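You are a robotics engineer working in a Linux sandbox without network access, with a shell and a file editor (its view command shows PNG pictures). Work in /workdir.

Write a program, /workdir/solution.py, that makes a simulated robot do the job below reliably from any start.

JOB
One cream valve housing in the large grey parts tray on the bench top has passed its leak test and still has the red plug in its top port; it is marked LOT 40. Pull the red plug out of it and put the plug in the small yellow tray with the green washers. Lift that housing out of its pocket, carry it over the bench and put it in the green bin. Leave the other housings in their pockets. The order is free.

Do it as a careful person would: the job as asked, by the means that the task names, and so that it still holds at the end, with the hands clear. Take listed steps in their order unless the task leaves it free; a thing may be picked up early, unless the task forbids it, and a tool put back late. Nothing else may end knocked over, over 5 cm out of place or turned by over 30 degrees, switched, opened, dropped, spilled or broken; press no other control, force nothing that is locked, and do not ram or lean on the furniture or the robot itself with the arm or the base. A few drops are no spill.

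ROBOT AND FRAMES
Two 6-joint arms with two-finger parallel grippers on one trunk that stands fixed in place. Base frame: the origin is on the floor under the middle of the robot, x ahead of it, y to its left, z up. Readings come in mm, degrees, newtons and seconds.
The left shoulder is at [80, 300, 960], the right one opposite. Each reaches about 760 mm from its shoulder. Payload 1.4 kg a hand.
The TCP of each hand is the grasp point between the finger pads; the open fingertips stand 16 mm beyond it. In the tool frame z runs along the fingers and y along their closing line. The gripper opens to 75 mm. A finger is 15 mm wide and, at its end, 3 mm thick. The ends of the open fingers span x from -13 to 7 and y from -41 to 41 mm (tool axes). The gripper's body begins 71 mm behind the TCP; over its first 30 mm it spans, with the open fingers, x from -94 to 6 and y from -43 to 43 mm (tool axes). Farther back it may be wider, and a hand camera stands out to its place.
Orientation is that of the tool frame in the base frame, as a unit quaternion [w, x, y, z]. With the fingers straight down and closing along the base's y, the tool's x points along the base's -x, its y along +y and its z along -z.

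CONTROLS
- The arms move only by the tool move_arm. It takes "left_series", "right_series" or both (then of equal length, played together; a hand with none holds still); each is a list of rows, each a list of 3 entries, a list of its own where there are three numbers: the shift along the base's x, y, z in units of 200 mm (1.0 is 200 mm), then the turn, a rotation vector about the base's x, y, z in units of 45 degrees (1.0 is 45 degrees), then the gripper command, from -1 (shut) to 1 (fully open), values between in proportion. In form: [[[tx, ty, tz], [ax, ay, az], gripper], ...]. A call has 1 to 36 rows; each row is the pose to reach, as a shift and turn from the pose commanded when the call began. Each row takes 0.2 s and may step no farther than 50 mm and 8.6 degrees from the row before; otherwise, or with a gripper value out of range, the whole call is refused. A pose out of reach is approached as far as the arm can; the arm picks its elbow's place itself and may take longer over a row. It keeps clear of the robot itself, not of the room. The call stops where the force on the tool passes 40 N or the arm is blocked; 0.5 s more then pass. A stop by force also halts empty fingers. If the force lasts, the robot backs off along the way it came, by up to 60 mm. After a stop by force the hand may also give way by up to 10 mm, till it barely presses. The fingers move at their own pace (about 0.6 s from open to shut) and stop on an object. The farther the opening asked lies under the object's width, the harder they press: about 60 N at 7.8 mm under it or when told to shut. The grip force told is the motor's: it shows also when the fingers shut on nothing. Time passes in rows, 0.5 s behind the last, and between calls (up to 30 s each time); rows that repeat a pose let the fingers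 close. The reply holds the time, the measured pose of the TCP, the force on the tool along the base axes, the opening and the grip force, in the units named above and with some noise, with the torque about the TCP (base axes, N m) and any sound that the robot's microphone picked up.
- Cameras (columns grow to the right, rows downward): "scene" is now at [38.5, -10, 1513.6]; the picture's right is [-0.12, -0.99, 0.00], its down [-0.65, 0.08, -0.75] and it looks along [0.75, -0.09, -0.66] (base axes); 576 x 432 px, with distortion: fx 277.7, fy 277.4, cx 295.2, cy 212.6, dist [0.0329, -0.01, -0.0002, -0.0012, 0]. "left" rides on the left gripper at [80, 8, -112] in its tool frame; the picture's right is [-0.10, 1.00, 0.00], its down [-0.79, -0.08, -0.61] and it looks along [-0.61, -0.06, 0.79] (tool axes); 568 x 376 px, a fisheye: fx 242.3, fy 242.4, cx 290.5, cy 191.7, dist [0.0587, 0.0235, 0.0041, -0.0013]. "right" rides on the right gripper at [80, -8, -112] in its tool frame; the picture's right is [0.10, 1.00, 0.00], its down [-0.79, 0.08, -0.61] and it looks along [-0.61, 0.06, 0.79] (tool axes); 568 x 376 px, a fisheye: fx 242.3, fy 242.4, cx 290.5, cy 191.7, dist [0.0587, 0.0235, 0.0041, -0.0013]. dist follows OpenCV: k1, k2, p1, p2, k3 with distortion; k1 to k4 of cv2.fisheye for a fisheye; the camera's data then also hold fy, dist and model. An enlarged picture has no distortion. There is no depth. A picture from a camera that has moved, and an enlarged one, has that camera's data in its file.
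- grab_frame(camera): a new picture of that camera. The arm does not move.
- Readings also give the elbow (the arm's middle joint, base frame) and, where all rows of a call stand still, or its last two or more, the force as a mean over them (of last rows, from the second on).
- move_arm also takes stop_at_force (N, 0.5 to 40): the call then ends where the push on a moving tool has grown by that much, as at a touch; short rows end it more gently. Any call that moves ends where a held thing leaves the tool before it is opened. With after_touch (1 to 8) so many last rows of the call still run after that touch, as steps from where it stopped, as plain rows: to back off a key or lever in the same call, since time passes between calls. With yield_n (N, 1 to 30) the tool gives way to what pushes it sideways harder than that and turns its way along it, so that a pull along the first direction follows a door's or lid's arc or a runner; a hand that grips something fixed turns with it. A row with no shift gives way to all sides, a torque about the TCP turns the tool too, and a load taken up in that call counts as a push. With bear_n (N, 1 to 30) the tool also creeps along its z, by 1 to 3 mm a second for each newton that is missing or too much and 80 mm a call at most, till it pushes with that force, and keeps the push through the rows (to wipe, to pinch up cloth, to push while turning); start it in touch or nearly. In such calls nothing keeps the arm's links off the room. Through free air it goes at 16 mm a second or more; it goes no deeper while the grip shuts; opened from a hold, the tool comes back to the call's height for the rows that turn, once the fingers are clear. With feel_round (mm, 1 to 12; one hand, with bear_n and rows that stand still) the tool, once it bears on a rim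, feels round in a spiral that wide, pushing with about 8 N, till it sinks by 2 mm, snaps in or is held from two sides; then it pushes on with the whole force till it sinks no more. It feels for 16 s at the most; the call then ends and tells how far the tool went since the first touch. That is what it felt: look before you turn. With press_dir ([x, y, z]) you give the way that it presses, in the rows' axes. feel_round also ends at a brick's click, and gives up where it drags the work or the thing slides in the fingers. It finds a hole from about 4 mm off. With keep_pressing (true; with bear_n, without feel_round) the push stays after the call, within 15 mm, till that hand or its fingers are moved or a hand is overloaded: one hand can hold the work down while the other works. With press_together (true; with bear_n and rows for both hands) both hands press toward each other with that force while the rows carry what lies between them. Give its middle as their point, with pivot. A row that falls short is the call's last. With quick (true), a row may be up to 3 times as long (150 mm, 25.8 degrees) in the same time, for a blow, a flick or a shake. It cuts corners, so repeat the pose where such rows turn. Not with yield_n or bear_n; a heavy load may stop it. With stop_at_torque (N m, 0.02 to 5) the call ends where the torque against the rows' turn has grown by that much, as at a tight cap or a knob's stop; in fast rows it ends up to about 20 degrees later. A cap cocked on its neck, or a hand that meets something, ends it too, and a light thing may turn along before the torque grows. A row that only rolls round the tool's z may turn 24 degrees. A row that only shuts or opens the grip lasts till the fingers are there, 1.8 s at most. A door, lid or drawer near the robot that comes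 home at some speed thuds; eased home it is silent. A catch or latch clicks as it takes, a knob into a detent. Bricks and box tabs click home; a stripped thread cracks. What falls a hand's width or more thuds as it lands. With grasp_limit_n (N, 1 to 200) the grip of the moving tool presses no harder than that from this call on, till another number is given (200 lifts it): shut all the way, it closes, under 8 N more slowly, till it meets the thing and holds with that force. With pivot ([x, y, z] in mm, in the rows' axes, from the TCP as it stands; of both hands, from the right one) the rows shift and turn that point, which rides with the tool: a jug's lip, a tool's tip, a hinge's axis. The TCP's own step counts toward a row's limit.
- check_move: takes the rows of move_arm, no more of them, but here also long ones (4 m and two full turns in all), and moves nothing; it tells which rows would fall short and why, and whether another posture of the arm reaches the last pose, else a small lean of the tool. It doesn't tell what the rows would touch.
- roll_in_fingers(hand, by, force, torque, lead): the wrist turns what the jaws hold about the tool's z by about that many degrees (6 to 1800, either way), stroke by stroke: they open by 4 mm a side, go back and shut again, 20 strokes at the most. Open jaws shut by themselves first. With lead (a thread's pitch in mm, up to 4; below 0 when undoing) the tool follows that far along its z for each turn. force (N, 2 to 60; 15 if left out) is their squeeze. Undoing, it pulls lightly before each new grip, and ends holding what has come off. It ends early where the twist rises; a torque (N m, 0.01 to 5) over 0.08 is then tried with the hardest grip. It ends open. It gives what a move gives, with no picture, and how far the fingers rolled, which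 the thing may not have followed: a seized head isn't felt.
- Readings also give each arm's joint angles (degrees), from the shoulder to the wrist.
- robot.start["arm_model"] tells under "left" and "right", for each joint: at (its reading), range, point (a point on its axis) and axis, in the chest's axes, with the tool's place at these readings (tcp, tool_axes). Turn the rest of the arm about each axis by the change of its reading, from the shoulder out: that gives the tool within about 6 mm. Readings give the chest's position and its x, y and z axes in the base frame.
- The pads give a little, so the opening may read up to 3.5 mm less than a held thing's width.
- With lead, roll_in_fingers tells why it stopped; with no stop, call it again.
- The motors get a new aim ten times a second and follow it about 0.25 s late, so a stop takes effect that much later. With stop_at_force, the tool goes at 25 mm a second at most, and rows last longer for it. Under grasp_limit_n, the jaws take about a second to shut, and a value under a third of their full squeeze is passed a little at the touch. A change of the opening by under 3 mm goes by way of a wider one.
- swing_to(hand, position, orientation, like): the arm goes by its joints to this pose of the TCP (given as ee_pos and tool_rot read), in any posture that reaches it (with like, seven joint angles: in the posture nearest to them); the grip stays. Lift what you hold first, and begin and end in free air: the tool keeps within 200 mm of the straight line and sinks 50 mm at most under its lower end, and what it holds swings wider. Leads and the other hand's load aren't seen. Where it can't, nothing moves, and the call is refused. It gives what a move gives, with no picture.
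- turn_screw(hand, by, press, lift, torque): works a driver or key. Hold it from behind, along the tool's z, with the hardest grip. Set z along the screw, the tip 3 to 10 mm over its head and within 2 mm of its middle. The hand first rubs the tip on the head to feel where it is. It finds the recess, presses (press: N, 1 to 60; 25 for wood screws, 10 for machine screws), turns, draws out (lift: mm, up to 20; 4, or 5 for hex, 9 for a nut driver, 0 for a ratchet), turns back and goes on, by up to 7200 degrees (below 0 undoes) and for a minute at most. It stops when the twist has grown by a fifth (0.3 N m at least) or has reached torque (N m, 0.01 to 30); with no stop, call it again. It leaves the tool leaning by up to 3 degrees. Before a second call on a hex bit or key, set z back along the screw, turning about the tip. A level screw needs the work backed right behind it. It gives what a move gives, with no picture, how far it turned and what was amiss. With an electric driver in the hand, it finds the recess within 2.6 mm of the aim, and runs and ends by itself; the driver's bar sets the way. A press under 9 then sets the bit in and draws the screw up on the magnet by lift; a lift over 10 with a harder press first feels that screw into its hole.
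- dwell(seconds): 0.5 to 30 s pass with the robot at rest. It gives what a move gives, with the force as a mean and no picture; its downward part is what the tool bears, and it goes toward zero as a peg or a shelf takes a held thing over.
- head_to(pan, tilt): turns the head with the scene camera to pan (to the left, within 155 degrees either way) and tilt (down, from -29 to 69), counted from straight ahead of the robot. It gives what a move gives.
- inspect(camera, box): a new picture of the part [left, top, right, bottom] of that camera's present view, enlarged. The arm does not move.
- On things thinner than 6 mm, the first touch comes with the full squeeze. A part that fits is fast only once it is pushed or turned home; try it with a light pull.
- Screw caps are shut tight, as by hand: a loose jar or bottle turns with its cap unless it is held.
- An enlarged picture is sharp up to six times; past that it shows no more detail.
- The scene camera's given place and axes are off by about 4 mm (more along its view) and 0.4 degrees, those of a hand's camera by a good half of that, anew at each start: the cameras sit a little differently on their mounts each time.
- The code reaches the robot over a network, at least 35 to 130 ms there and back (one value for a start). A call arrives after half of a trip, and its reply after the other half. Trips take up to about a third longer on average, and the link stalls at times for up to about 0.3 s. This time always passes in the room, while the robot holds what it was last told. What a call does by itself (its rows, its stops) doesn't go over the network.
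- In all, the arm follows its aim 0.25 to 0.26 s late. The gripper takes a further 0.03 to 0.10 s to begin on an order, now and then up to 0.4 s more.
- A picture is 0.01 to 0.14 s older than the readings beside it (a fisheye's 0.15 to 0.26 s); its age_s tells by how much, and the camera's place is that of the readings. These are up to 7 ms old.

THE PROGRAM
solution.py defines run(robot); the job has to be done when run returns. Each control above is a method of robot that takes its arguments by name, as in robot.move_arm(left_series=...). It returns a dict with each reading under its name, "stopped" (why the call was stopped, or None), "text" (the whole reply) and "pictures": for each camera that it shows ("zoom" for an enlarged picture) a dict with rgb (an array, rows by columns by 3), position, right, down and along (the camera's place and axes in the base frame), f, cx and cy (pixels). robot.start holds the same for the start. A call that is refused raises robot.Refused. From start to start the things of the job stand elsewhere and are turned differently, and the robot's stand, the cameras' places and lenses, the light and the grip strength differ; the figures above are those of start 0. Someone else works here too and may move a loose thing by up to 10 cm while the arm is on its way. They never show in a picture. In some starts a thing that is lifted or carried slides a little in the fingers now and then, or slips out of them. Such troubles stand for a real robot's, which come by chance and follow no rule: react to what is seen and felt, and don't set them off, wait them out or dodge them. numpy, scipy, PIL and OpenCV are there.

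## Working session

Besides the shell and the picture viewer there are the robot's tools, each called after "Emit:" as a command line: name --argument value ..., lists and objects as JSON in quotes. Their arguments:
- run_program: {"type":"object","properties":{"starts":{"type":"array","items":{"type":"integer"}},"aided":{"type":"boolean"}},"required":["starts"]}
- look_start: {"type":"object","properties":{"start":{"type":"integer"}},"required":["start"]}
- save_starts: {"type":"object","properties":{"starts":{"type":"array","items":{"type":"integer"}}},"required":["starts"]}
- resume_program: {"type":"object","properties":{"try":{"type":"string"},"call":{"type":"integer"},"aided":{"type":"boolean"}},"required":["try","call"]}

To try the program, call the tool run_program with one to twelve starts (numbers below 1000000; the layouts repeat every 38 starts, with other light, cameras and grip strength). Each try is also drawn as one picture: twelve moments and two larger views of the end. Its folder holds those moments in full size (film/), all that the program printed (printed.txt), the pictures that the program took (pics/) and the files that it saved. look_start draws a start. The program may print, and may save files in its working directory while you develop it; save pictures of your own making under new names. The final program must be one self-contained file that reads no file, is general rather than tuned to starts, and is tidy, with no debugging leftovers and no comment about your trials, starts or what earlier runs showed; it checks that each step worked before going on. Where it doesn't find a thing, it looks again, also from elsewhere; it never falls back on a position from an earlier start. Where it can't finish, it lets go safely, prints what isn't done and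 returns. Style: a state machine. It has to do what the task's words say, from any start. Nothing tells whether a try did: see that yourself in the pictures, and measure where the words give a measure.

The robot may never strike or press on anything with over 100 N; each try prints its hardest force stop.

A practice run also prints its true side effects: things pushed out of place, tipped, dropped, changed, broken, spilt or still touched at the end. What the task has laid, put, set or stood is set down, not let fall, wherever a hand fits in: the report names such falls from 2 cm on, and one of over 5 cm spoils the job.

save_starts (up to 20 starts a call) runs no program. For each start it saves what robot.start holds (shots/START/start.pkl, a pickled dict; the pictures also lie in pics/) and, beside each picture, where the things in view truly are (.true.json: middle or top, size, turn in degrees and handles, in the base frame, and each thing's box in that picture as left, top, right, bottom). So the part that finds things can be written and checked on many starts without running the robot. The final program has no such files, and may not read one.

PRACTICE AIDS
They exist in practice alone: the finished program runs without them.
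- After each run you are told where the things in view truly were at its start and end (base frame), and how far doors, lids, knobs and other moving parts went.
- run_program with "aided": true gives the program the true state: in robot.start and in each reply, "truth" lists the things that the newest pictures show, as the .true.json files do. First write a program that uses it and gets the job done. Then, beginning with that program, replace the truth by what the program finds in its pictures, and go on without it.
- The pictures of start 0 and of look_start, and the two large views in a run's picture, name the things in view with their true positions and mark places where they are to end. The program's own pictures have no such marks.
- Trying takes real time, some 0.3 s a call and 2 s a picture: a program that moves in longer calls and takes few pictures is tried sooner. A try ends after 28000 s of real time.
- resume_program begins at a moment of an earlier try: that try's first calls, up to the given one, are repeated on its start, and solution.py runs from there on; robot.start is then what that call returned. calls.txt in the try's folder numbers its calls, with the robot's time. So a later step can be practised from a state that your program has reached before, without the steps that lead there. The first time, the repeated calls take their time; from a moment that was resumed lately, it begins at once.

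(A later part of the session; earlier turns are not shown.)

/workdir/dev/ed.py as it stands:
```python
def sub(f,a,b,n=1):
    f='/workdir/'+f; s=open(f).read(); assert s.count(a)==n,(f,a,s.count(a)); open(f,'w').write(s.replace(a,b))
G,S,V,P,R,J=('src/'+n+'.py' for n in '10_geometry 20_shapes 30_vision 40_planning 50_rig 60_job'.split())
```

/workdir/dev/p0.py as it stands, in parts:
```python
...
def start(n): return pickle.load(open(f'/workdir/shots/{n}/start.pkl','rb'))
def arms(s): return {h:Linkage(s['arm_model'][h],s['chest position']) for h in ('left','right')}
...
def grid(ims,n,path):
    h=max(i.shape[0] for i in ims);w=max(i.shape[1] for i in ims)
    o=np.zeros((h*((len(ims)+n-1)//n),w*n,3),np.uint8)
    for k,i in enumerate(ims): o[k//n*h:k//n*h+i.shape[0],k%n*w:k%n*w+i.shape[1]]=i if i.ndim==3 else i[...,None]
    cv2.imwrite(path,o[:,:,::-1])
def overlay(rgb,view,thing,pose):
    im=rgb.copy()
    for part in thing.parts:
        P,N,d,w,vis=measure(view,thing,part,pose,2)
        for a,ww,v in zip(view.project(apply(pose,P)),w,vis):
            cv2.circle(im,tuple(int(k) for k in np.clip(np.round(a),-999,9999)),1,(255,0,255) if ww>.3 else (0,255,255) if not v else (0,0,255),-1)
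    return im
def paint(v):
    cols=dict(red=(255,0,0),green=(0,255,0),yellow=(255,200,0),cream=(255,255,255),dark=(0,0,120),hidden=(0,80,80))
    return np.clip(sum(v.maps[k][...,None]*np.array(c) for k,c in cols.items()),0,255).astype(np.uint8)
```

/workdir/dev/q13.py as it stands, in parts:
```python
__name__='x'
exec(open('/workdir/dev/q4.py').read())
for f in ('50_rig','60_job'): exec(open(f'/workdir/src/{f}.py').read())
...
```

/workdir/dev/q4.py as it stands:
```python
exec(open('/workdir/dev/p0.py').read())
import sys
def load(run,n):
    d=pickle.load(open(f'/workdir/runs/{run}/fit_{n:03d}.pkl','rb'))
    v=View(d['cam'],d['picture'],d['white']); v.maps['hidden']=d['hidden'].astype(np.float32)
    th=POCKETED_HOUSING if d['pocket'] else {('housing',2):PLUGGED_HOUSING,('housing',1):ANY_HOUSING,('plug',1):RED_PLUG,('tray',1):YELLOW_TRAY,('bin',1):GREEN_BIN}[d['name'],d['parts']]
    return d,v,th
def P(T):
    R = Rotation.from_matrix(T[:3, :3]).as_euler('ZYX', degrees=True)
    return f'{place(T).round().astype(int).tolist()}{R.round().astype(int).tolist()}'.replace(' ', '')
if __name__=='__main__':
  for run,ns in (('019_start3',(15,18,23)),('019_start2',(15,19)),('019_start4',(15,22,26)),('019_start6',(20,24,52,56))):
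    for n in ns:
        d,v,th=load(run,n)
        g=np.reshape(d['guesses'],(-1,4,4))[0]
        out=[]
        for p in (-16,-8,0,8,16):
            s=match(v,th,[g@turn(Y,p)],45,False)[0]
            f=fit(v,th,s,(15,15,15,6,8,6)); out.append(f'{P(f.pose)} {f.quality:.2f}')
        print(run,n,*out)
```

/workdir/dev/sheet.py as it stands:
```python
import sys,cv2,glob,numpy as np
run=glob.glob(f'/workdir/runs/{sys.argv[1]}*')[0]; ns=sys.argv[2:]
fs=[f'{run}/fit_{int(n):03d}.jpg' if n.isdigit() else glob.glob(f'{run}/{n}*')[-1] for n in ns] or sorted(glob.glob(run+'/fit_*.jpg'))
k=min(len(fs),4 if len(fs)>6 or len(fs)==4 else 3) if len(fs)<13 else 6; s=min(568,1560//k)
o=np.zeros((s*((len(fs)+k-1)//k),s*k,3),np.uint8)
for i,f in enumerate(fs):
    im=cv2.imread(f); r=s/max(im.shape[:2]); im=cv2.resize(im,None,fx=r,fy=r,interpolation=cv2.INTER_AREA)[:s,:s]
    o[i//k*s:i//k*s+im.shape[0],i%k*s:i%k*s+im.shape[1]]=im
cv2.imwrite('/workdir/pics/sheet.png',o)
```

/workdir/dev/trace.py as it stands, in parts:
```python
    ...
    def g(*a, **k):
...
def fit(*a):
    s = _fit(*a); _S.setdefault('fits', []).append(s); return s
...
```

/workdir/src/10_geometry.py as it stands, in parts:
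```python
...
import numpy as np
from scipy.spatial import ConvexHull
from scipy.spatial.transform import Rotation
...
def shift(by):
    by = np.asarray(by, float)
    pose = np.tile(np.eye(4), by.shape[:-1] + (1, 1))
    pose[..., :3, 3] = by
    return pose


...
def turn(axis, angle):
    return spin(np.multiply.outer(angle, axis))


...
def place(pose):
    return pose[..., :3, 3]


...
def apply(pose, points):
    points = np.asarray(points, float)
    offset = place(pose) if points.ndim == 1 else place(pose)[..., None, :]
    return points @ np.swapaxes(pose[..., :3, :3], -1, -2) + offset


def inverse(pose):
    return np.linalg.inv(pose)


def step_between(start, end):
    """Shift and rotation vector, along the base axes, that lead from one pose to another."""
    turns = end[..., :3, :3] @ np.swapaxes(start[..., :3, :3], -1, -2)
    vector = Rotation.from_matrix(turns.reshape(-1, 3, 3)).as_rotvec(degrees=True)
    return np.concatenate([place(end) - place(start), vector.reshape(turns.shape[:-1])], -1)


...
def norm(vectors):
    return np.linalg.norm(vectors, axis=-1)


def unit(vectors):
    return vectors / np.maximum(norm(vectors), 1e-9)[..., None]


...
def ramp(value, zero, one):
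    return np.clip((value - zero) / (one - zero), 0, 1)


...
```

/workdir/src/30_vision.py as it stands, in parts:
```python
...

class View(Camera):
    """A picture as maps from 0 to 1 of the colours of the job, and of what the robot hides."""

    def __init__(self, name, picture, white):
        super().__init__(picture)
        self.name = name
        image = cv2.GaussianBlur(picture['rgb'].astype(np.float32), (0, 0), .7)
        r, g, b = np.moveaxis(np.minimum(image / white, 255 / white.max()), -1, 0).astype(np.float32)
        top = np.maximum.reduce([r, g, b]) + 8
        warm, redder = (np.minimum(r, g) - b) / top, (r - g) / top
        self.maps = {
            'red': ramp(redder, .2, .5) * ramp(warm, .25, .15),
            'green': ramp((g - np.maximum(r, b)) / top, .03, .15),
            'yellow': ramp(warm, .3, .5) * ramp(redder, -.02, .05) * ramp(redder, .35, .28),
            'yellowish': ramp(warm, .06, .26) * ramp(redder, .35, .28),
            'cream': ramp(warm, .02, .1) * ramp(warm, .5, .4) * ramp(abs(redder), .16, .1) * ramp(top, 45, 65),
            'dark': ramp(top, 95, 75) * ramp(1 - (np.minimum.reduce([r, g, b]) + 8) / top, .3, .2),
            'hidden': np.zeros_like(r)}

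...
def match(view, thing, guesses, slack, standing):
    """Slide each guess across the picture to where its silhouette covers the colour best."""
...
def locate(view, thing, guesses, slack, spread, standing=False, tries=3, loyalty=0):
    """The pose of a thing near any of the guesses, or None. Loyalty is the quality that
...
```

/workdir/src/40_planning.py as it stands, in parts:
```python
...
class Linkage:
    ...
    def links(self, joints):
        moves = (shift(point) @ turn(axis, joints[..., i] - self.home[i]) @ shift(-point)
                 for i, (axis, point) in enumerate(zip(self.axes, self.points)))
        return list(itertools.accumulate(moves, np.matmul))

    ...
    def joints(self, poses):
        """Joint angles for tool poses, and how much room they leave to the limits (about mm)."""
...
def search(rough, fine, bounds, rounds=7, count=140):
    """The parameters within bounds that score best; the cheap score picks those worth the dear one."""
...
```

```bash
cd /workdir && grep -v TEXT runs/025_start36/trace.txt | grep -A400 DROP | grep -v -E "see scene (tray|bin)|stowed|STATE (survey|recover)" | cut -c1-150
```

```text
 30   28.2    DROP ['pull_plug', 'left', 'mid', 1] [565,145,1067][-22,2,12]
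 32   28.2 SETBACK in call the housing slipped out of the left hand
 34   36.4   travel left [290,490,1130][-165,50,-180] [-2, 2, 3, 0, 0, 1]
 41   36.4   see scene housing OK [587,218,952][-12,1,-93] [0.95, 0.46, 0.39, 0.33] 0.95 d [0, 0, 4, -2, 1, 3] ([591.0, 223.0, 947.0], -12.0, 93)
 41   36.4   see scene housing OK [585,218,954][-12,1,-93] [0.95, 0.95, 0.95, 0.95] 0.95 d [-1, 0, 1, 0, 0, 0] ([591.0, 223.0, 947.0], -12.0, 93)
 41   36.4   loose? housing [591,220,948][-12,1,-93]
 41   36.4 STATE pick_housing
 41   36.4   pick left 5.3 [-59,-25,-28][151,-1,89] 38
 42   45.5   travel left [480,218,1067][169,28,-179] [0, -2, 4, -1, -1, -1]
 44   46.6   see left housing OK [597,222,940][-12,6,-93] [0.7, 0.68, 0.7, 0.6] 0.7 d [5, 2, -8, 1, 5, 0] ([591.0, 223.0, 947.0], -12.0, 93)
 47   49.4   see left housing OK [597,221,946][-13,0,-92] [0.81, 0.73, 0.69, 0.61] 0.81 d [0, 0, 6, 0, -6, -1] ([591.0, 223.0, 947.0], -12.0, 93)
 51   52.3   see left housing OK [597,220,946][-13,0,-92] [0.81, 0.64, 0.8, 0.79] 0.81 d [1, -2, 1, 0, 0, 0] ([591.0, 223.0, 947.0], -12.0, 93)
 53   54.8   settle left [ 0.3  0.1  0.9 -0.1 -0.5 -0.2] room 64
 54   56.0   grip left 0 19.7 [534,206,972][167,30,-180]
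 57   59.0   see left housing OK [590,220,1015][-13,1,-91] [0.71, 0.59, 0.43, 0.52] 0.71 d [-3, -1, 0, 0, 0, 0] ([586.0, 223.0, 1014.0], -12.0, 93)
 57   59.0   held left [-57,-25,-27][150,0,90] 19.7
 57   59.0 STATE pull_plug
 59   60.2   see left housing OK [593,219,1013][-12,1,-91] [0.64, 0.51, 0.61, 0.46] 0.64 d [3, -1, -2, 0, 0, 1] ([586.0, 223.0, 1014.0], -12.0, 93)
 59   60.2   held left [-60,-26,-26][150,-1,90] 19.7
 60   66.2   travel left [498,15,1061][66,-20,94] [5, -4, -18, 3, 3, -1]
 61   67.1   meet right 11.1 [-5,-6,48][-90,50,180]
 62   70.1   travel right [460,-88,1175][161,52,148] [-3, -3, -1, 0, 0, 0]
 65   71.1   see right housing OK [529,-31,1096][-80,23,10] [0.74, 0.74, 0.78, 0.82] 0.82 d [-2, 16, 26, 4, -3, 1] ([528.0, -42.0, 1069.0], -82.0, 21)
 68   73.4   see right housing OK [528,-31,1097][-80,23,10] [0.77, 0.74, 0.81, 0.76] 0.81 d [-1, 0, 1, 0, 0, 0] ([528.0, -42.0, 1069.0], -82.0, 21)
 74   77.7   see right housing OK [526,-33,1094][-80,23,10] [0.87, 0.87, 0.87, 0.88] 0.88 d [-2, -2, -3, 0, 0, 0] ([527.0, -42.0, 1069.0], -82.0, 21)
 77   80.1   see right housing OK [525,-35,1092][-81,22,9] [0.88, 0.88, 0.88, 0.88] 0.88 d [-1, -2, -2, -1, 1, 0] ([527.0, -42.0, 1069.0], -82.0, 21)
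 81   83.7   settle right [ 0.5  0.8  0.6 -0.1 -0.3  0. ] room 69
 82   84.9   grip right 0 3.1 [515,-49,1138][157,53,142]
 98   99.8   see right plug OK [471,-77,1223][-78,23,17] [0.97, 0.95, 0.78, 0.74] 0.95 d [-3, -1, -1, 0, 0, 0] ([476.0, -79.0, 1199.0], -82.0, 25)
 98   99.8   held right [-1,-3,16][-90,50,179] 3.0
 98   99.8 STATE stow_plug
 99  102.9   travel left [469,219,1019][119,0,93] [-1, 2, -5, 1, 2, 0]
 99  102.9   descent 19.4 [4,-3,23][123,18,-8]
100  106.5   travel right [542,1,1022][116,41,135] [-3, -3, 16, 0, -1, 0]
102  107.5   see right plug OK [545,3,1024][-120,33,2] [0.96, 0.98, 0.8, 0.7] 0.96 d [0, 0, 0, 0, 0, 0] ([551.0, -7.0, 1007.0], -121.0, 27)
102  107.5   held right [-1,-2,15][-90,50,180] 3.0
104  108.8   see right tray OK [564,-15,917][113,-3,-4] [0.98, 0.98] 0.98 d [0, 24, 14, 5, -3, 0] ([567.0, -35.0, 912.0], 112.0, 0)
104  108.8   descent 18.3 [-12,0,22][133,6,-6]
107  112.6 SETBACK in settle the right hand is held back
108  117.6    MOVED green parts bin [564.0, -266.0, 962.0] -14.0 -> [563.0, -276.0, 962.0] -15.0
108  117.6   travel right [540,-488,971][-150,50,-180] [1, -1, 3, -1, 0, 0]
112  117.6 STATE stow_plug
112  117.6   descent 18.5 [3,2,23][122,16,-12]
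114  124.7   travel right [558,8,1022][112,38,127] [0, -2, 0, 1, -1, 1]
116  125.7   see right plug OK [565,12,1009][-117,40,3] [0.98, 0.98, 0.73, 0.72] 0.98 d [-1, 0, -1, 0, 0, 0] ([572.0, 3.0, 988.0], -119.0, 35)
116  125.7   held right [-1,-2,15][-90,50,180] 3.0
118  127.0   see right tray OK [563,-19,919][113,-3,-4] [0.98, 0.98] 0.98 d [-1, 20, 15, 5, -3, 1] ([567.0, -35.0, 912.0], 112.0, 0)
118  127.0   descent 20.0 [-2,0,22][120,14,-4]
122  131.4 SETBACK in settle the right hand is held back
124  138.3   travel right [533,-493,970][175,50,180] [2, -1, 15, 1, -1, 0]
128  138.3 STATE stow_plug
128  138.3   descent 18.5 [-10,-1,23][-171,-22,0]
130  145.9   travel right [553,-72,1021][-128,40,-152] [-2, -1, 0, 1, 0, 0]
132  146.9   see right plug OK [555,-77,1005][-57,-21,-6] [0.96, 0.97, 0.72, 0.69] 0.96 d [1, 0, -1, 0, 0, 0] ([557.0, -85.0, 991.0], -56.0, 25)
132  146.9   held right [-1,-2,16][-90,50,179] 3.0
134  148.2   see right tray OK [570,-22,920][113,-2,-4] [1.0, 1.0] 1.0 d [5, 17, 16, 4, -3, 1] ([567.0, -35.0, 912.0], 112.0, 0)
134  148.2   descent 19.6 [7,0,23][179,-22,-1]
138  151.5   see right tray OK [570,-20,919][113,-3,-4] [0.99] 0.99 d [0, 2, -1, 0, 0, 0] ([567.0, -35.0, 912.0], 112.0, 0)
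143  155.3   see right tray OK [568,-21,919][113,-3,-5] [0.98] 0.98 d [-1, -1, -1, 0, 0, 0] ([567.0, -35.0, 912.0], 112.0, 0)
150  160.6   see right tray OK [566,-21,916][113,-3,-5] [0.97] 0.97 d [-2, -1, -2, 0, 0, 0] ([567.0, -35.0, 912.0], 112.0, 0)
152  162.8   settle right [ 0.5 -0.1  1.6 -0.1 -0.1 -0. ] room 81
154  164.3   lowered 10.1 of 8
155  165.4   grip right 17 16.8 [556,-13,953][-135,50,-149]
159  172.3   travel right [290,-490,1130][165,50,180] [2, -3, 11, 0, -1, 0]
165  172.3 STATE hand_over
167  173.9   see left housing OK [532,216,1029][-30,4,-4] [0.72, 0.44, 0.39, 0.18] 0.72 d [-2, 0, -3, 0, 0, 0] ([529.0, 219.0, 1034.0], -30.0, 7)
167  173.9   held left [-58,-25,-24][150,-1,89] 19.7
168  178.3   travel left [548,14,1035][17,-13,89] [1, 4, -4, -1, 4, 0]
168  178.3   meet right 28.8 [59,0,33][0,30,180]
169  181.2   travel right [438,-127,1150][-130,37,-175] [-2, 3, 2, 1, 0, 0]
171  182.2   see right housing OK [527,-26,1078][-134,11,5] [0.49, 0.71, 0.52, 0.55] 0.73 d [3, 17, 29, 2, -4, -2] ([525.0, -37.0, 1050.0], -133.0, 7)
175  185.3   see right housing OK [523,-28,1085][-133,8,4] [0.78, 0.78, 0.8, 0.77] 0.8 d [-4, -1, 7, -1, 4, 2] ([525.0, -38.0, 1050.0], -133.0, 7)
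183  191.8   see right housing OK [524,-28,1079][-132,9,1] [0.83, 0.77, 0.75, 0.83] 0.85 d [0, 0, -7, 3, 1, 1] ([525.0, -38.0, 1050.0], -133.0, 7)
192  198.4   see right housing OK [527,-30,1079][-132,11,2] [0.79, 0.82, 0.65, 0.66] 0.82 d [3, -3, 0, 1, -1, 0] ([525.0, -38.0, 1050.0], -133.0, 7)
196  202.5   settle right [ 0.3  0.6  0.6  0.  -0.3 -0.1] room 26
197  203.9   grip right 0 31.0 [482,-77,1100][-131,41,-178]
198  205.0   grip left 38 37.7 [549,16,1033][17,-10,89]
201  213.2   travel left [290,490,1130][-165,50,-180] [0, 2, 11, 1, -1, 0]
203  214.2   see right housing OK [527,-31,1065][-133,-2,2] [0.65, 0.52, 0.54, 0.4] 0.65 d [2, -1, -13, -9, 8, -1] ([525.0, -39.0, 1049.0], -132.0, 7)
203  214.2   held right [65,-1,33][0,42,180] 31.0
203  214.2 STATE stow_housing
203  214.2   descent 16.2 [4,10,68][-88,-20,21]
204  218.8   travel right [496,-341,1195][-80,16,-132] [2, 3, -8, 1, 2, 0]
206  219.8   see right housing OK [541,-291,1148][-110,-13,46] [0.62, 0.44, 0.46, 0.77] 0.62 d [0, 2, -3, 0, -1, 1] ([534.0, -286.0, 1129.0], -100.0, 
206  219.8   held right [68,1,35][0,41,179] 31.0
208  221.1   see right bin FAIL [589,-265,928][-14,-5,1] [0.65, 0.7] 0.7 d [24, 17, 27, 1, -6, 2] ([563.0, -276.0, 962.0], -15.0, 0)
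210  222.2   see right bin FAIL [590,-265,928][-14,-5,1] [0.63, 0.69] 0.69 d [25, 16, 27, 0, -6, 2] ([563.0, -276.0, 962.0], -15.0, 0)
210  222.2 SETBACK in stow_housing the right camera does not find the bin
211  226.3   travel right [469,-486,1037][176,41,179] [-6, 1, 9, -3, 1, -1]
217  226.3 STATE stow_housing
217  226.3   descent 16.3 [-3,1,69][-85,-21,22]
218  231.5   travel right [520,-318,1200][-78,11,-128] [1, -7, -7, 1, 2, 0]
220  232.6   see right housing OK [568,-275,1154][-110,-13,52] [0.7, 0.5, 0.85, 0.44] 0.7 d [2, 2, -1, 1, 0, 0] ([560.0, -275.0, 1134.0], -99.0, 43)
220  232.6   held right [69,1,36][0,41,179] 31.0
222  234.0   see right bin FAIL [586,-264,928][-14,-4,2] [0.4, 0.73] 0.73 d [21, 17, 26, 2, -5, 2] ([563.0, -276.0, 962.0], -15.0, 0)
224  235.2   see right bin FAIL [586,-264,928][-14,-4,2] [0.41, 0.74] 0.74 d [22, 17, 26, 1, -5, 2] ([563.0, -276.0, 962.0], -15.0, 0)
224  235.2 SETBACK in stow_housing the right camera does not find the bin
225  239.3   travel right [469,-479,1038][168,41,178] [-1, 7, 8, -2, 1, 0]
231  239.3 STATE stow_housing
231  239.3   descent 15.6 [-1,2,71][-84,-23,24]
232  244.6   travel right [485,-314,1206][-77,6,-122] [5, -7, -11, 1, 2, 0]
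234  245.7   see right housing OK [543,-275,1158][-112,-14,60] [0.68, 0.53, 0.49, 0.83] 0.68 d [1, 0, -1, 0, 0, 0] ([536.0, -276.0, 1134.0], -100.0, 5
234  245.7   held right [70,2,37][0,41,178] 31.0
236  246.9   see right bin FAIL [587,-262,931][-13,-4,2] [0.48, 0.74] 0.74 d [22, 19, 30, 1, -5, 3] ([563.0, -276.0, 962.0], -15.0, 0)
238  248.1   see right bin OK [587,-263,931][-13,-5,2] [0.67, 0.76] 0.76 d [22, 18, 29, 1, -5, 3] ([563.0, -276.0, 962.0], -15.0, 0)
238  248.1   descent 17.0 [0,11,67][-89,-18,23]
242  251.9   see right bin OK [589,-266,930][-14,-5,2] [0.62] 0.62 d [2, -3, 0, 0, 0, -1] ([563.0, -276.0, 962.0], -15.0, 0)
246  255.3   see right bin OK [585,-274,924][-14,-5,1] [0.89] 0.89 d [-4, -8, -7, 0, 0, 0] ([563.0, -276.0, 962.0], -15.0, 0)
249  258.0   see right bin OK [581,-274,920][-14,-5,3] [0.9] 0.9 d [-4, 0, -3, 1, 0, 0] ([563.0, -276.0, 962.0], -15.0, 0)
250  259.9   settle right [ 0.8 -1.2  1.4 -0.3 -0.5 -0. ] room 41
253  262.1   lowered 22.5 of 20
254  263.2   grip right 45 45.2 [549,-316,1027][-85,20,-153]
258  270.9   travel right [290,-490,1130][165,50,180] [1, -1, 8, -1, 0, 0]
266  270.9 STATE report
```

```bash
cd /workdir && grep -v TEXT runs/025_start6/trace.txt | grep -A88 DROP | grep -v -E "see scene (tray|bin)|stowed|STATE (survey|recover)" | cut -c1-150; grep DROP runs/025_start8/trace.txt
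```

```text
 62   57.6    DROP ['pull_plug', 'left', 'after', 1] [536,135,1077][-50,9,25]
 64   57.6 SETBACK in call the housing slipped out of the left hand
 66   66.2   travel left [290,490,1130][-165,50,-180] [0, 0, 8, 1, -1, 0]
 73   66.2   see scene housing OK [516,172,971][-50,-10,-1] [0.97, 0.49, 0.81, 0.46] 0.97 d [2, 3, -2, -9, -6, -5] ([517.0, 171.0, 973.0], -51.0, 11)
 73   66.2   see scene housing OK [516,172,971][-51,-11,-1] [0.97, 0.97, 0.97, 0.97] 0.97 d [0, 0, 0, 0, 0, 0] ([517.0, 171.0, 973.0], -51.0, 11)
 73   66.2   loose? housing [515,171,972][-51,-11,-1]
 73   66.2 STATE pick_housing
 73   66.2   pick left 4.2 [-67,-2,22][144,38,139] 64
 74   75.8   travel left [388,279,1015][72,47,110] [-1, 2, 0, -1, 1, 1]
 76   76.9   see left housing OK [511,168,985][-53,-13,-1] [0.69, 0.68, 0.73, 0.73] 0.73 d [-4, -3, 12, -2, -2, -2] ([517.0, 171.0, 973.0], -51.0, 11)
 80   80.3   see left housing OK [515,170,982][-51,-10,1] [0.74, 0.73, 0.73, 0.79] 0.79 d [3, 2, -3, 3, 1, 2] ([517.0, 171.0, 973.0], -51.0, 11)
 86   86.2   settle left [-0.3 -0.8 -0.8 -0.1 -0.   0.1] room 107
 87   87.5   grip left 0 36.2 [469,222,992][86,46,129]
 90   90.6   see left housing OK [505,168,1041][-56,-6,0] [0.87, 0.6, 0.5, 0.4] 0.87 d [3, 0, 1, -1, -1, 0] ([505.0, 169.0, 1035.0], -56.0, 9)
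 90   90.6   held left [-68,-4,22][148,40,137] 36.2
 90   90.6 STATE pull_plug
 92   91.8   see left housing OK [506,167,1041][-56,-6,0] [0.87, 0.78, 0.51, 0.41] 0.87 d [0, 0, 0, 0, 0, 0] ([505.0, 169.0, 1036.0], -56.0, 9)
 92   91.8   held left [-68,-4,22][149,40,138] 36.2
 94   98.8   travel left [546,22,1054][11,-25,85] [4, -2, 13, -1, 0, -3]
 96  100.3   meet right 9.9 [-5,-2,50][90,25,180]
 98  106.4   travel right [417,12,1085][-45,-54,-160] [12, -25, 7, 3, 0, -3]
101  109.5 SETBACK in settle the right hand is held back
103  115.2   travel left [462,220,1045][157,40,138] [75, -46, 17, 4, -1, -19]
105  121.3   travel right [290,-490,1130][165,50,180] [0, -1, -3, 0, 0, 0]
108  122.8   travel left [495,225,1045][138,40,138] [-2, 1, 2, 0, 0, 1]
110  122.8 STATE pull_plug
112  124.1   see left housing OK [564,214,1034][-21,-14,2] [0.58, 0.75, 0.52, 0.31] 0.75 d [3, -4, 10, -2, -15, -10] ([562.0, 213.0, 1025.0], -18.0, 1
112  124.1   held left [-65,-12,30][163,27,146] 34.7
113  129.3   travel left [590,11,1059][26,-29,81] [3, -2, 2, 1, 4, -3]
113  129.3   meet right 6.3 [-5,6,48][90,50,180]
115  134.4   travel right [486,-20,1128][-45,-27,-159] [13, -115, 4, 15, 1, -20]
115  134.4 SETBACK in settle the right hand cannot reach its goal
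116  139.7   travel left [475,218,1053][150,27,146] [0, 3, -5, 3, 4, -1]
117  144.1   travel right [290,-490,1130][165,50,180] [-2, -1, 0, 0, 1, 0]
121  144.1 STATE pull_plug
123  145.7   see left housing OK [535,223,1006][-8,14,4] [0.7, 0.53, 0.6, 0.44] 0.7 d [-4, 5, -7, 3, 9, 6] ([533.0, 224.0, 1003.0], -9.0, 19)
123  145.7   held left [-67,-10,26][156,36,142] 34.6
124  151.1   travel left [495,119,1078][-87,-12,-158] [-4, 1, 15, 2, 3, 2]
125  152.1   meet right 0.0 [-5,6,48][90,50,180]
127  159.8    MOVED parts tray [625.0, 320.0, 911.0] 90.0 -> [635.0, 321.0, 911.0] 92.0
127  159.8   travel right [399,176,1009][-80,36,-72] [-18, 3, -4, 0, 1, 0]
132  162.9   see right housing OK [527,157,1003][79,44,-50] [0.78, 0.77, 0.78, 0.77] 0.78 d [1, 19, -5, 9, 7, -1] ([515.0, 152.0, 1003.0], 77.0, 61)
136  166.6   see right housing OK [528,155,1003][79,43,-50] [0.85, 0.84, 0.85, 0.85] 0.85 d [1, -2, 0, 1, 0, -1] ([516.0, 152.0, 1003.0], 77.0, 61)
142  171.3   see right housing OK [529,153,1002][78,43,-49] [0.71, 0.71, 0.71, 0.71] 0.71 d [2, -2, -2, 0, 0, -1] ([516.0, 152.0, 1004.0], 77.0, 61)
146  174.6   see right housing OK [529,152,1001][77,43,-49] [0.73, 0.72, 0.74, 0.73] 0.74 d [0, 0, 0, 0, 0, 0] ([516.0, 152.0, 1004.0], 77.0, 61)
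152  179.9   settle right [-0.2  0.   1.2 -0.2  0.3 -0.2] room 14
153  181.3   grip right 0 2.5 [493,175,1027][-90,46,-80]
162  189.7   see right plug OK [430,212,1060][80,41,-51] [0.81, 0.69, 0.75, 0.6] 0.69 d [4, -1, -3, 0, 0, 0] ([422.0, 212.0, 1061.0], 79.0, 62)
162  189.7   held right [-1,7,20][90,50,-180] 2.5
162  189.7 STATE stow_plug
163  195.2   travel left [474,235,1049][138,36,143] [6, -39, 2, -8, 0, 1]
163  195.2   descent 20.2 [8,-2,21][-14,4,2]
165  198.3   travel right [536,-89,1017][-180,47,-174] [-186, 325, 10, -37, -30, 29]
167  199.3   see right plug OK [370,223,1026][104,44,-26] [0.56, 0.65, 0.59, 0.69] 0.65 d [4, -7, 12, -1, -1, -1] ([359.0, 228.0, 1030.0], 100.0, 51)
167  199.3   held right [-1,10,21][88,50,-179] 2.5
169  200.6   see right tray FAIL None [] None d None
171  201.7   see right tray FAIL None [] None d None
171  201.7 SETBACK in stow_plug the right camera does not find the tray
173  204.0   travel right [559,-494,976][-154,50,-179] [-181, 704, 55, -36, -36, -3]
177  206.1   travel right [541,-491,978][-154,49,-179] [-163, 700, 53, -36, -37, -4]
179  206.1 STATE stow_plug
179  206.1   descent 21.8 [1,-1,22][-7,0,12]
180  207.7   travel right [540,-73,1020][178,44,177] [-162, 282, 10, -45, -34, 22]
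182  208.7   see right plug OK [398,203,1019][103,48,-23] [0.85, 0.77, 0.73, 0.61] 0.77 d [1, 0, 0, 0, 0, 0] ([384.0, 210.0, 1022.0], 100.0, 53)
182  208.7   held right [-1,10,21][88,50,180] 2.5
184  210.1   see right tray FAIL None [] None d None
186  211.2   see right tray FAIL [557,-65,895][99,0,0] [0.09, 0.09] 0.09 d [-3, -4, -1, 0, 0, 0] ([558.0, -61.0, 912.0], -81.0, 0)
186  211.2 SETBACK in stow_plug the right camera does not find the tray
188  213.2   travel right [539,-491,976][-149,50,180] [-160, 700, 55, -35, -39, -9]
117  117.6    DROP ['stow_housing', 'right', 'mid', 1] [555,11,1189][-78,7,61]
```

```bash
cd /workdir && cat > dev/q14.py <<'EOF'
__name__='x'
exec(open('/workdir/dev/q4.py').read())
import re
A=arms(start(0))
L=A['left']; print(L.points, L.wrist, place(L.tool), L.axes, L.limits)
def pose(p,e):
    T=shift(p); T[:3,:3]=Rotation.from_euler('ZYX',e,degrees=True).as_matrix(); return T
def bones(L,T):
    j,room=L.joints(T); k=L.links(j)
    P=np.array([apply(k[1],L.points[1]),apply(k[2],L.points[2]),apply(k[3],L.points[3]),apply(k[4],L.wrist),apply(T,[-43,0,-100])])
    t=np.linspace(0,1,8)[:,None,None]
    return (P[:-1]+t*np.diff(P,axis=0)).swapaxes(0,1),j,room
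def gap(l,r):
    a,ja,ra=bones(A['left'],l);b,jb,rb=bones(A['right'],r)
    D=norm(a[:,None,:,None]-b[None,:,None,:]).min((2,3)); hh=D[3,3]; D[3,3]=999
    return round(D.min()),np.unravel_index(D.argmin(),D.shape),round(hh),'trunk x',round(a[1:,:,0].min()),round(b[1:,:,0].min()),'zmin',round(a[...,2].min()),round(b[...,2].min()),jb.round(),round(float(rb))
for name,l,r in (('36a',pose([469,219,1019],[119,0,93]),pose([542,1,1022],[116,41,135])),('36b',pose([469,219,1019],[119,0,93]),pose([558,8,1022],[112,38,127])),('36 ok',pose([469,219,1019],[119,0,93]),pose([553,-72,1021],[-128,40,-152])),
  ('36 meet ok',pose([498,15,1061],[66,-20,94]),pose([515,-49,1138],[157,53,142])),('36 hand ok',pose([548,14,1035],[17,-13,89]),pose([482,-77,1100],[-131,41,-178])),
  ('6a',pose([546,22,1054],[11,-25,85]),pose([417,12,1085],[-45,-54,-160])),('6b',pose([590,11,1059],[26,-29,81]),pose([486,-20,1128],[-45,-27,-159])),('6c',pose([495,119,1078],[-87,-12,-158]),pose([493,175,1027],[-90,46,-80]))):
    print(name,*gap(l,r))
for r in sorted(glob.glob('/workdir/runs/023_start*')):
    last={}
    out=[]
    for l in open(r+'/trace.txt'):
        m=re.search(r'(travel|grip) (left|right) .*?\[(-?\d+,-?\d+,-?\d+)\]\[(-?\d+,-?\d+,-?\d+)\]',l)
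        if m:
            last[m[2]]=pose(eval(m[3]),eval(m[4]))
            if len(last)==2 and m[2]=='right': g=gap(last['left'],last['right']); out.append((g[0],g[2]))
    print(r[-7:],[o for o in out if o[0]<330])
EOF
python3 dev/q14.py 2>&1 | sed 's/np.int64//g'
```

```text
[[  60.2  300.1  919.1]
 [  80.2  300.2  960. ]
 [ 116.1  300.4 1221.5]
 [ 349.6  301.7 1126.2]
 [ 389.5  302.  1052.4]
 [ 350.1  301.8 1016.9]] [ 349.9  301.7 1052.2] [306.8 301.8 885.7] [[ 0.  0. -1.]
 [-0.  1.  0.]
 [-0.  1.  0.]
 [-0.  1.  0.]
 [ 1.  0.  0.]
 [-0. -0.  1.]] [[-148.  173.]
 [ -88.  118.]
 [   2.  175.]
 [ -88.   88.]
 [   2.  178.]
 [-118.  118.]]
36a 173 ((2), (2)) 173 trunk x 138 179 zmin 960 960 [ 39.  30.  73.  29. 128.  68.] 68
36b 173 ((3), (2)) 173 trunk x 138 179 zmin 960 960 [ 38.  29.  79.  17. 125.  68.] 80
36 ok 240 ((2), (3)) 237 trunk x 138 191 zmin 960 960 [ 30.  30.  69.  36. 103. -17.] 58
36 meet ok 238 ((3), (2)) 210 trunk x 129 134 zmin 960 960 [29. 14. 73. 31. 96. 28.] 68
36 hand ok 317 ((2), (3)) 268 trunk x 209 181 zmin 960 960 [ 25.  25.  52.  64.  76. -19.] 28
6a 158 ((1), (2)) 195 trunk x 228 141 zmin 960 960 [ 61.  34.  62.  72. 146. -90.] 39
6b 231 ((1), (3)) 217 trunk x 242 210 zmin 960 960 [ 46.  48.  14.  96. 115. -99.] -19
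6c 179 ((2), (3)) 134 trunk x 170 183 zmin 960 960 [ 63.  72.  39. -40. 159. -62.] 12
start26 [(235, 204), (204, 161), (313, 313), (324, 278), (279, 227)]
start27 [(233, 200), (186, 143), (325, 324), (324, 279), (262, 210)]
start28 [(231, 203), (194, 152), (223, 221), (216, 221), (268, 215)]
start29 [(238, 208), (182, 143), (265, 250), (250, 199)]
start30 [(226, 202), (188, 149), (217, 217), (264, 265), (329, 283), (263, 213)]
start31 [(235, 205), (185, 149), (276, 274), (303, 305), (250, 205)]
start32 [(239, 206), (192, 153), (192, 192), (256, 256), (326, 279), (259, 212)]
start33 [(234, 203), (197, 155), (326, 281), (261, 210)]
```

```bash
cd /workdir && python3 dev/sheet.py 025_start36 208 222 242 206 220 203; grep -h " meet " runs/02[123]_start*/trace.txt | awk '{print $5, $6}' | sort | awk '{a[$2]=a[$2]" "$1} END{for(k in a)print k,a[k]}'
```

```text
[-5,-2,50][90,25,180]  21.0
[-5,2,50][-90,25,180]  21.3
[59,0,33][0,30,180]  42.5 44.2 44.3 44.5 44.6 44.7 44.9 45.0 45.0 45.1 45.4 45.4 45.4 45.5 45.5 45.6 45.6 45.6 45.7 45.7 46.0
[-5,-6,48][-90,50,180]  23.4 31.6 33.0 33.2 34.0 34.2 34.4 34.9 35.5 35.9 36.4 36.6 37.1 37.3 37.3 37.4 39.1 44.6 44.7
out  hand
```

View /workdir/pics/sheet.png

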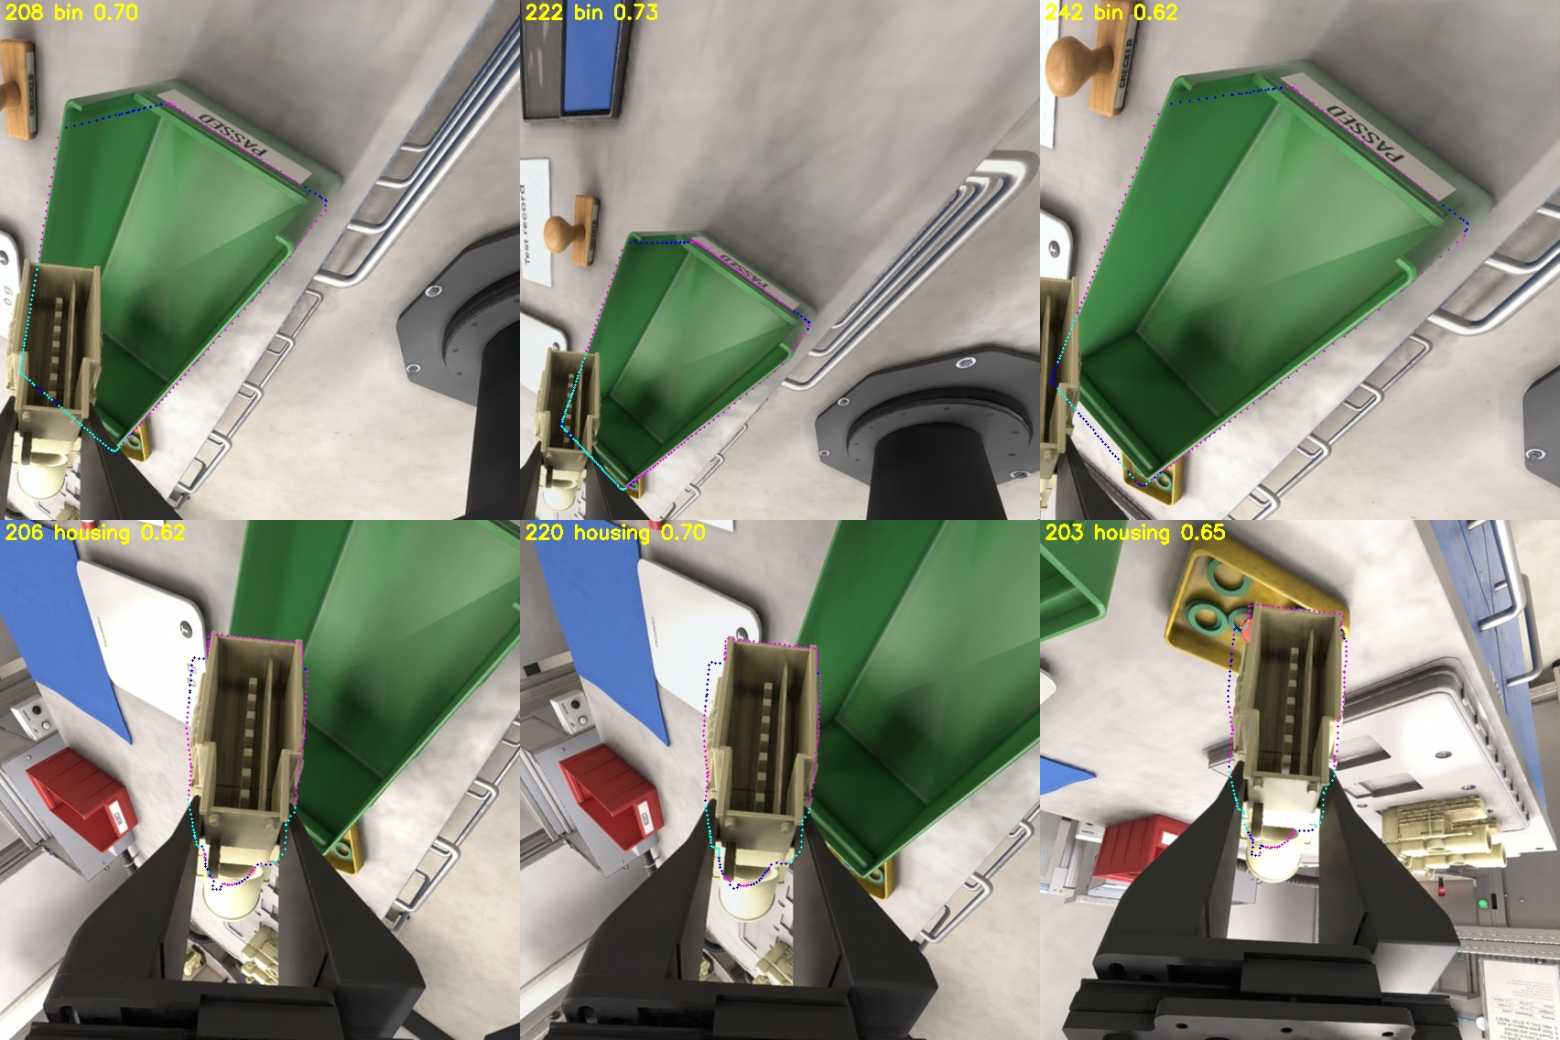

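```bash
cd /workdir && cat > dev/q15.py <<'EOF'
__name__='x'
exec(open('/workdir/dev/q4.py').read())
import re
ims=[]
def tool_of(d):  # tool pose from the first guess is unknown; use camera as the reference
    return None
for run,n in (('025_start36',203),('025_start36',206),('025_start36',220),('025_start36',234)):
    d,v,th=load(run,n)
    G=np.reshape(d['guesses'],(-1,4,4))
    S=[fit(v,th,s,d['args'][0][1]) for g in G for s in match(v,th,[g],12,False)]
    print(run,n,[(round(float(s.quality),2),step_between(np.eye(4),inverse(G[0])@s.pose).round().astype(int).tolist()) for s in S])
    b=max(S,key=lambda s:s.quality)
    ims.append(cv2.resize(overlay(d['picture']['rgb'],v,th,b.pose),(390,390)))
for run,n in (('025_start36',208),('025_start36',222),('025_start36',242),('025_start36',238)):
    d,v,th=load(run,n)
    ims.append(cv2.resize(overlay(paint(v),v,th,d['pose']),(390,390)))
grid(ims,4,'/workdir/pics/sheet.png')
EOF
python3 dev/q15.py; for d in runs/02[1235]_start*; do grep -B1 "held right \[[567][0-9]" $d/trace.txt | grep -v '^--' | sed -E 's/.*OK \[[^ ]* //; s/ d \[.*//; s/.*held right//; s/\[0\.[^]]*\] //' | tr '\n' ' '; echo; done | head -40
```

```text
025_start36 203 [(0.52, [5, 2, -15, 0, 0, 0]), (0.65, [2, 2, -12, 0, -12, 0]), (0.36, [-2, 0, 8, 1, 20, 0]), (0.57, [9, 3, -15, 0, -23, 0]), (0.15, [-5, 13, 30, 0, 36, 0]), (0.42, [22, 3, -25, 0, -36, 0])]
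025_start36 206 [(0.62, [-2, -2, -1, 1, 0, 0]), (0.44, [6, -1, -5, 0, -12, 0]), (0.77, [-3, -3, 5, 0, 18, 0]), (0.46, [6, -1, -17, 0, -23, 0]), (0.36, [-1, -3, 34, 0, 36, 0]), (0.33, [21, 2, -15, 0, -37, 0])]
025_start36 220 [(0.7, [-3, 0, -1, 0, 0, -1]), (0.5, [4, 1, -5, 0, -12, 0]), (0.85, [-2, -2, 7, 0, 18, 0]), (0.45, [6, 0, -15, 0, -23, 0]), (0.25, [-9, 8, 33, -1, 36, -1]), (0.4, [19, 0, -27, 0, -36, 1])]
025_start36 234 [(0.68, [-1, 0, -1, 0, 0, 0]), (0.54, [4, 1, -7, 1, -11, 0]), (0.83, [2, -1, 8, 0, 17, 0]), (0.49, [9, 0, -15, 1, -24, 0]), (0.3, [-10, 8, 36, 0, 36, -1]), (0.42, [20, 0, -27, 1, -36, 1])]
0.8  [58,-2,33][0,30,180] 27.0 0.88  [59,-3,33][0,29,180] 26.9 
0.95  [60,0,28][0,32,179] 26.9 
0.9  [63,1,30][1,33,-180] 31.3 0.9  [65,2,31][0,34,180] 31.3 
0.77  [58,2,35][0,31,-180] 31.0 0.79  [56,1,33][0,30,-180] 31.0 0.8  [56,1,33][1,30,-180] 31.0 
0.63  [60,3,38][0,30,180] 26.9 0.79  [58,2,39][0,29,-180] 26.9 
0.83  [58,2,34][0,30,-180] 31.2 0.82  [59,2,34][1,30,-179] 31.2 
0.99  [61,-1,34][0,30,180] 26.6 0.88  [60,0,34][0,29,180] 26.6 
0.81  [58,2,33][1,29,-179] 31.6 0.86  [58,2,32][2,29,-179] 31.6 
0.92  [61,-1,34][0,29,180] 26.7 0.9  [58,0,32][0,29,180] 26.7 
0.95  [56,2,37][0,29,180] 31.5 0.82  [56,1,36][0,30,-180] 31.5 
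0.88  [58,1,40][-1,30,180] 26.7 0.85  [60,1,44][-1,29,178] 26.7 0.88  [61,1,45][0,29,179] 26.3 
0.77  [61,3,32][0,30,180] 31.3 0.88  [61,3,35][0,33,179] 31.3 
0.82  [57,-1,32][0,30,-180] 31.1 0.86  [56,0,30][1,30,180] 31.1 
0.96  [60,-1,33][0,30,180] 26.7 0.94  [61,-2,33][-1,30,179] 26.7 
0.8  [54,-1,28][0,31,180] 48.4 0.83  [54,0,26][0,32,-180] 48.4 
0.86  [62,-1,34][0,30,-180] 26.7 0.97  [63,0,33][0,30,180] 26.7 
0.83  [59,-5,38][0,29,180] 26.9 0.95  [62,-3,41][0,28,179] 26.9 
0.98  [58,-2,33][0,31,180] 31.2 0.87  [59,-2,32][0,31,180] 31.2 
0.95  [56,4,32][0,29,180] 31.6 0.84  [56,3,31][0,28,-179] 31.6 
0.96  [60,0,35][0,30,180] 26.9 0.89  [58,0,34][0,29,180] 26.9 
0.76  [57,0,34][0,30,180] 31.3 0.85  [53,0,32][0,29,180] 31.3 
0.85  [60,-2,27][-1,31,179] 35.0 0.91  [59,-1,28][0,30,179] 35.0 
0.96  [59,-2,34][-1,30,179] 31.2 0.94  [59,-3,34][-1,29,179] 31.2 
0.65  [65,-1,33][0,42,180] 31.0 0.62  [68,1,35][0,41,179] 31.0 0.7  [69,1,36][0,41,179] 31.0 0.68  [70,2,37][0,41,178] 31.0 
0.75  [59,1,32][-1,30,180] 31.5 0.78  [59,1,35][-1,31,180] 31.5 
0.64  [61,1,44][0,33,177] 31.2 0.77  [67,2,35][0,34,178] 31.2 
0.77  [61,-1,29][0,29,-180] 31.3 0.9  [62,0,32][0,27,180] 31.3 

0.93  [59,-2,30][0,30,180] 31.2 
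```

View /workdir/pics/sheet.png

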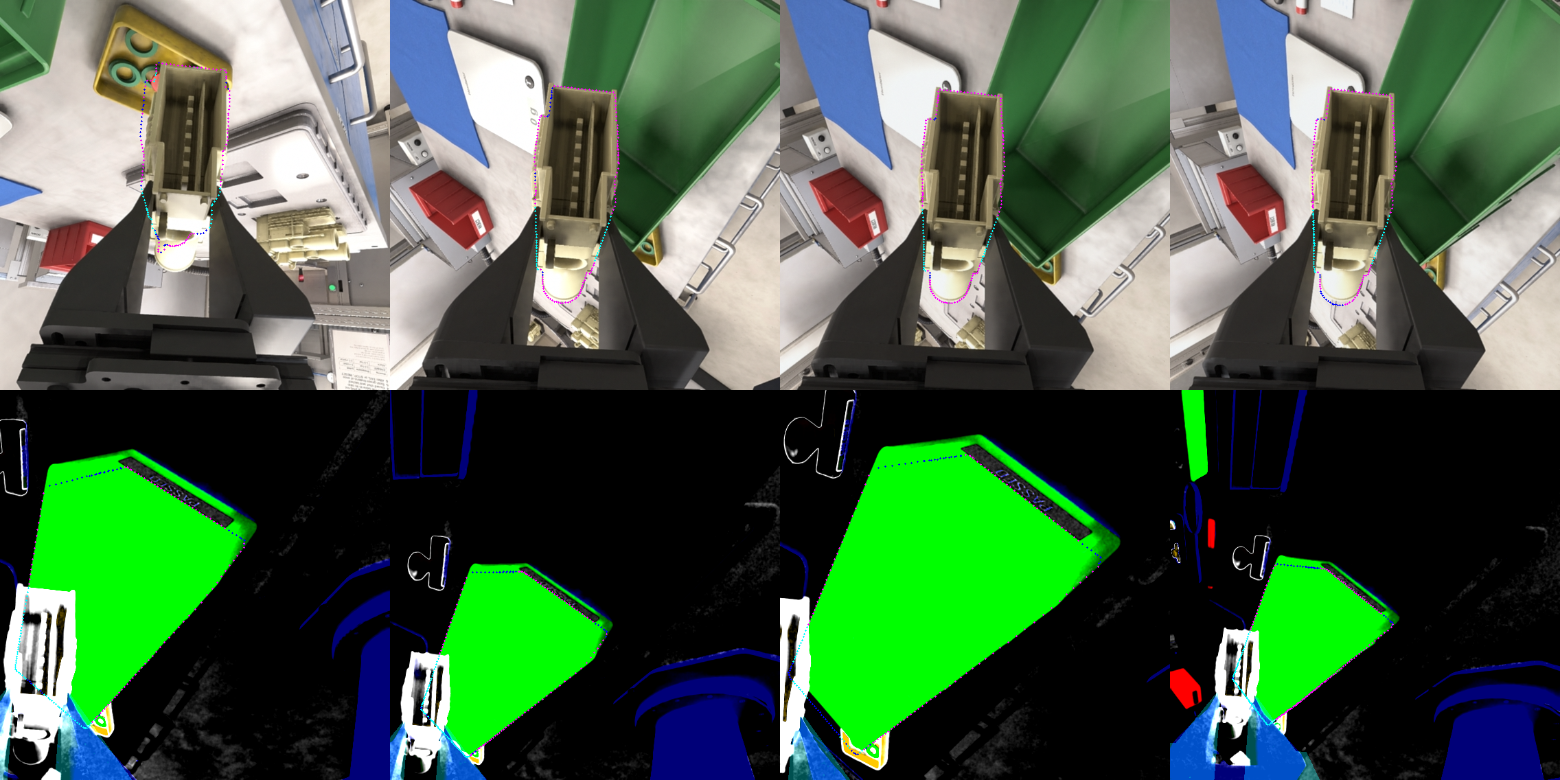

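```bash
cd /workdir && cat > /tmp/e4.py <<'EOF'
exec(open('/workdir/dev/ed.py').read())
sub(G,"from scipy.spatial import ConvexHull","from scipy import ndimage\nfrom scipy.spatial import ConvexHull")
sub(V,"'green': ramp((g - np.maximum(r, b)) / top, .03, .15),","'green': filled(ramp((g - np.maximum(r, b)) / top, .03, .15)),")
sub(V,"class View(Camera):",'''def filled(field):
    """A colour map with its holes, such as labels, painted over."""
    return np.maximum(field, ndimage.binary_erosion(ndimage.binary_fill_holes(field > .5), iterations=2))


class View(Camera):''')
EOF
python3 /tmp/e4.py; cat > dev/q16.py <<'EOF'
__name__='x'
exec(open('/workdir/dev/q4.py').read())
import re
nb=0;dq=[]
for r in sorted(glob.glob('/workdir/runs/02[35]_start*')):
    run=r.split('/')[-1]; out=[]
    L=open(r+'/trace.txt').read().split('\n')
    for f in sorted(glob.glob(r+'/fit_*.pkl')):
        n=int(f[-7:-4]); d=pickle.load(open(f,'rb'))
        G=np.reshape(d['guesses'],(-1,4,4))
        if d['name']=='bin':
            d,v,th=load(run,n); a,k=d['args']
            p=locate(v,th._replace(least_quality=.2),G,*a,**k)
            q=fit(v,th,p,[1,1,1,.2,.2,.2]).quality if p is not None else 0
            dq.append((d['q'],q))
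            if p is None or norm(place(p)-place(d['pose']))>4 or q<d['q']-.08: out.append(f"bin{n}:{d['q']:.2f}->{q:.2f} {p is not None and (place(p)-place(d['pose'])).round()}")
        if len(G)==6 and d['name']=='housing':
            d,v,th=load(run,n); a,k=d['args']
            st=step_between(G[0],G[1]); ax=unit(st[3:])
            D=G[1]@inverse(G[0]); c=np.linalg.lstsq(np.eye(3)-D[:3,:3],D[:3,3],rcond=1e-3)[0]
            G2=shift(c)@turn(ax,np.array([0,7,-7,14,-14,22,-22,34,-34]))@shift(-c)@G[0]
            k=dict(k,tries=9)
            p=locate(v,th._replace(least_quality=.58),G2,*a,**k)
            if p is None: out.append(f'{n} None'); continue
            e=step_between(d['pose'],p)[3:]@ax
            if abs(e)>2: out.append(f"{d['cam']}{n}:{d['q']:.2f}->{fit(v,th,p,[1,1,1,.2,.2,.2]).quality:.2f} {e:.0f}deg")
    print(run,out)
print(np.mean(dq,0)*100,np.min(dq,0)*100)
EOF
timeout 570 python3 dev/q16.py
```

```text
023_start26 ['bin135:0.91->0.71 [  6.  -6. -47.]']
023_start27 []
023_start28 ['left32:0.66->0.80 -7deg', 'left34:0.67->0.86 -14deg']
023_start29 []
023_start30 ['left33:0.62->0.82 -7deg', 'left35:0.66->0.86 -14deg']
023_start31 []
023_start32 []
023_start33 ['left24:0.65->0.78 -7deg']
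025_start2 []
025_start35 []
025_start36 ['right203:0.65->0.70 -19deg', 'right206:0.62->0.93 -14deg', 'bin208:0.70->0.89 [ -5. -12.  -0.]', 'bin210:0.69->0.86 [ -7. -12.   1.]', 'right220:0.70->0.90 -14deg', 'right234:0.68->0.87 -14deg', 'bin236:0.74->0.55 [ 1.  4. -0.]', 'bin238:0.76->0.94 [-2. -9. -1.]', 'bin242:0.62->0.93 [ -3. -12.  -1.]']
025_start37 []
025_start4 ['right162:0.58->0.74 -16deg', 'right164:0.57->0.69 -16deg']
025_start5 ['left25:0.75->0.89 -13deg']
025_start6 ['left112:0.75->0.73 11deg']
025_start8 []
[93.2 93.6] [62.2 55.1]
```

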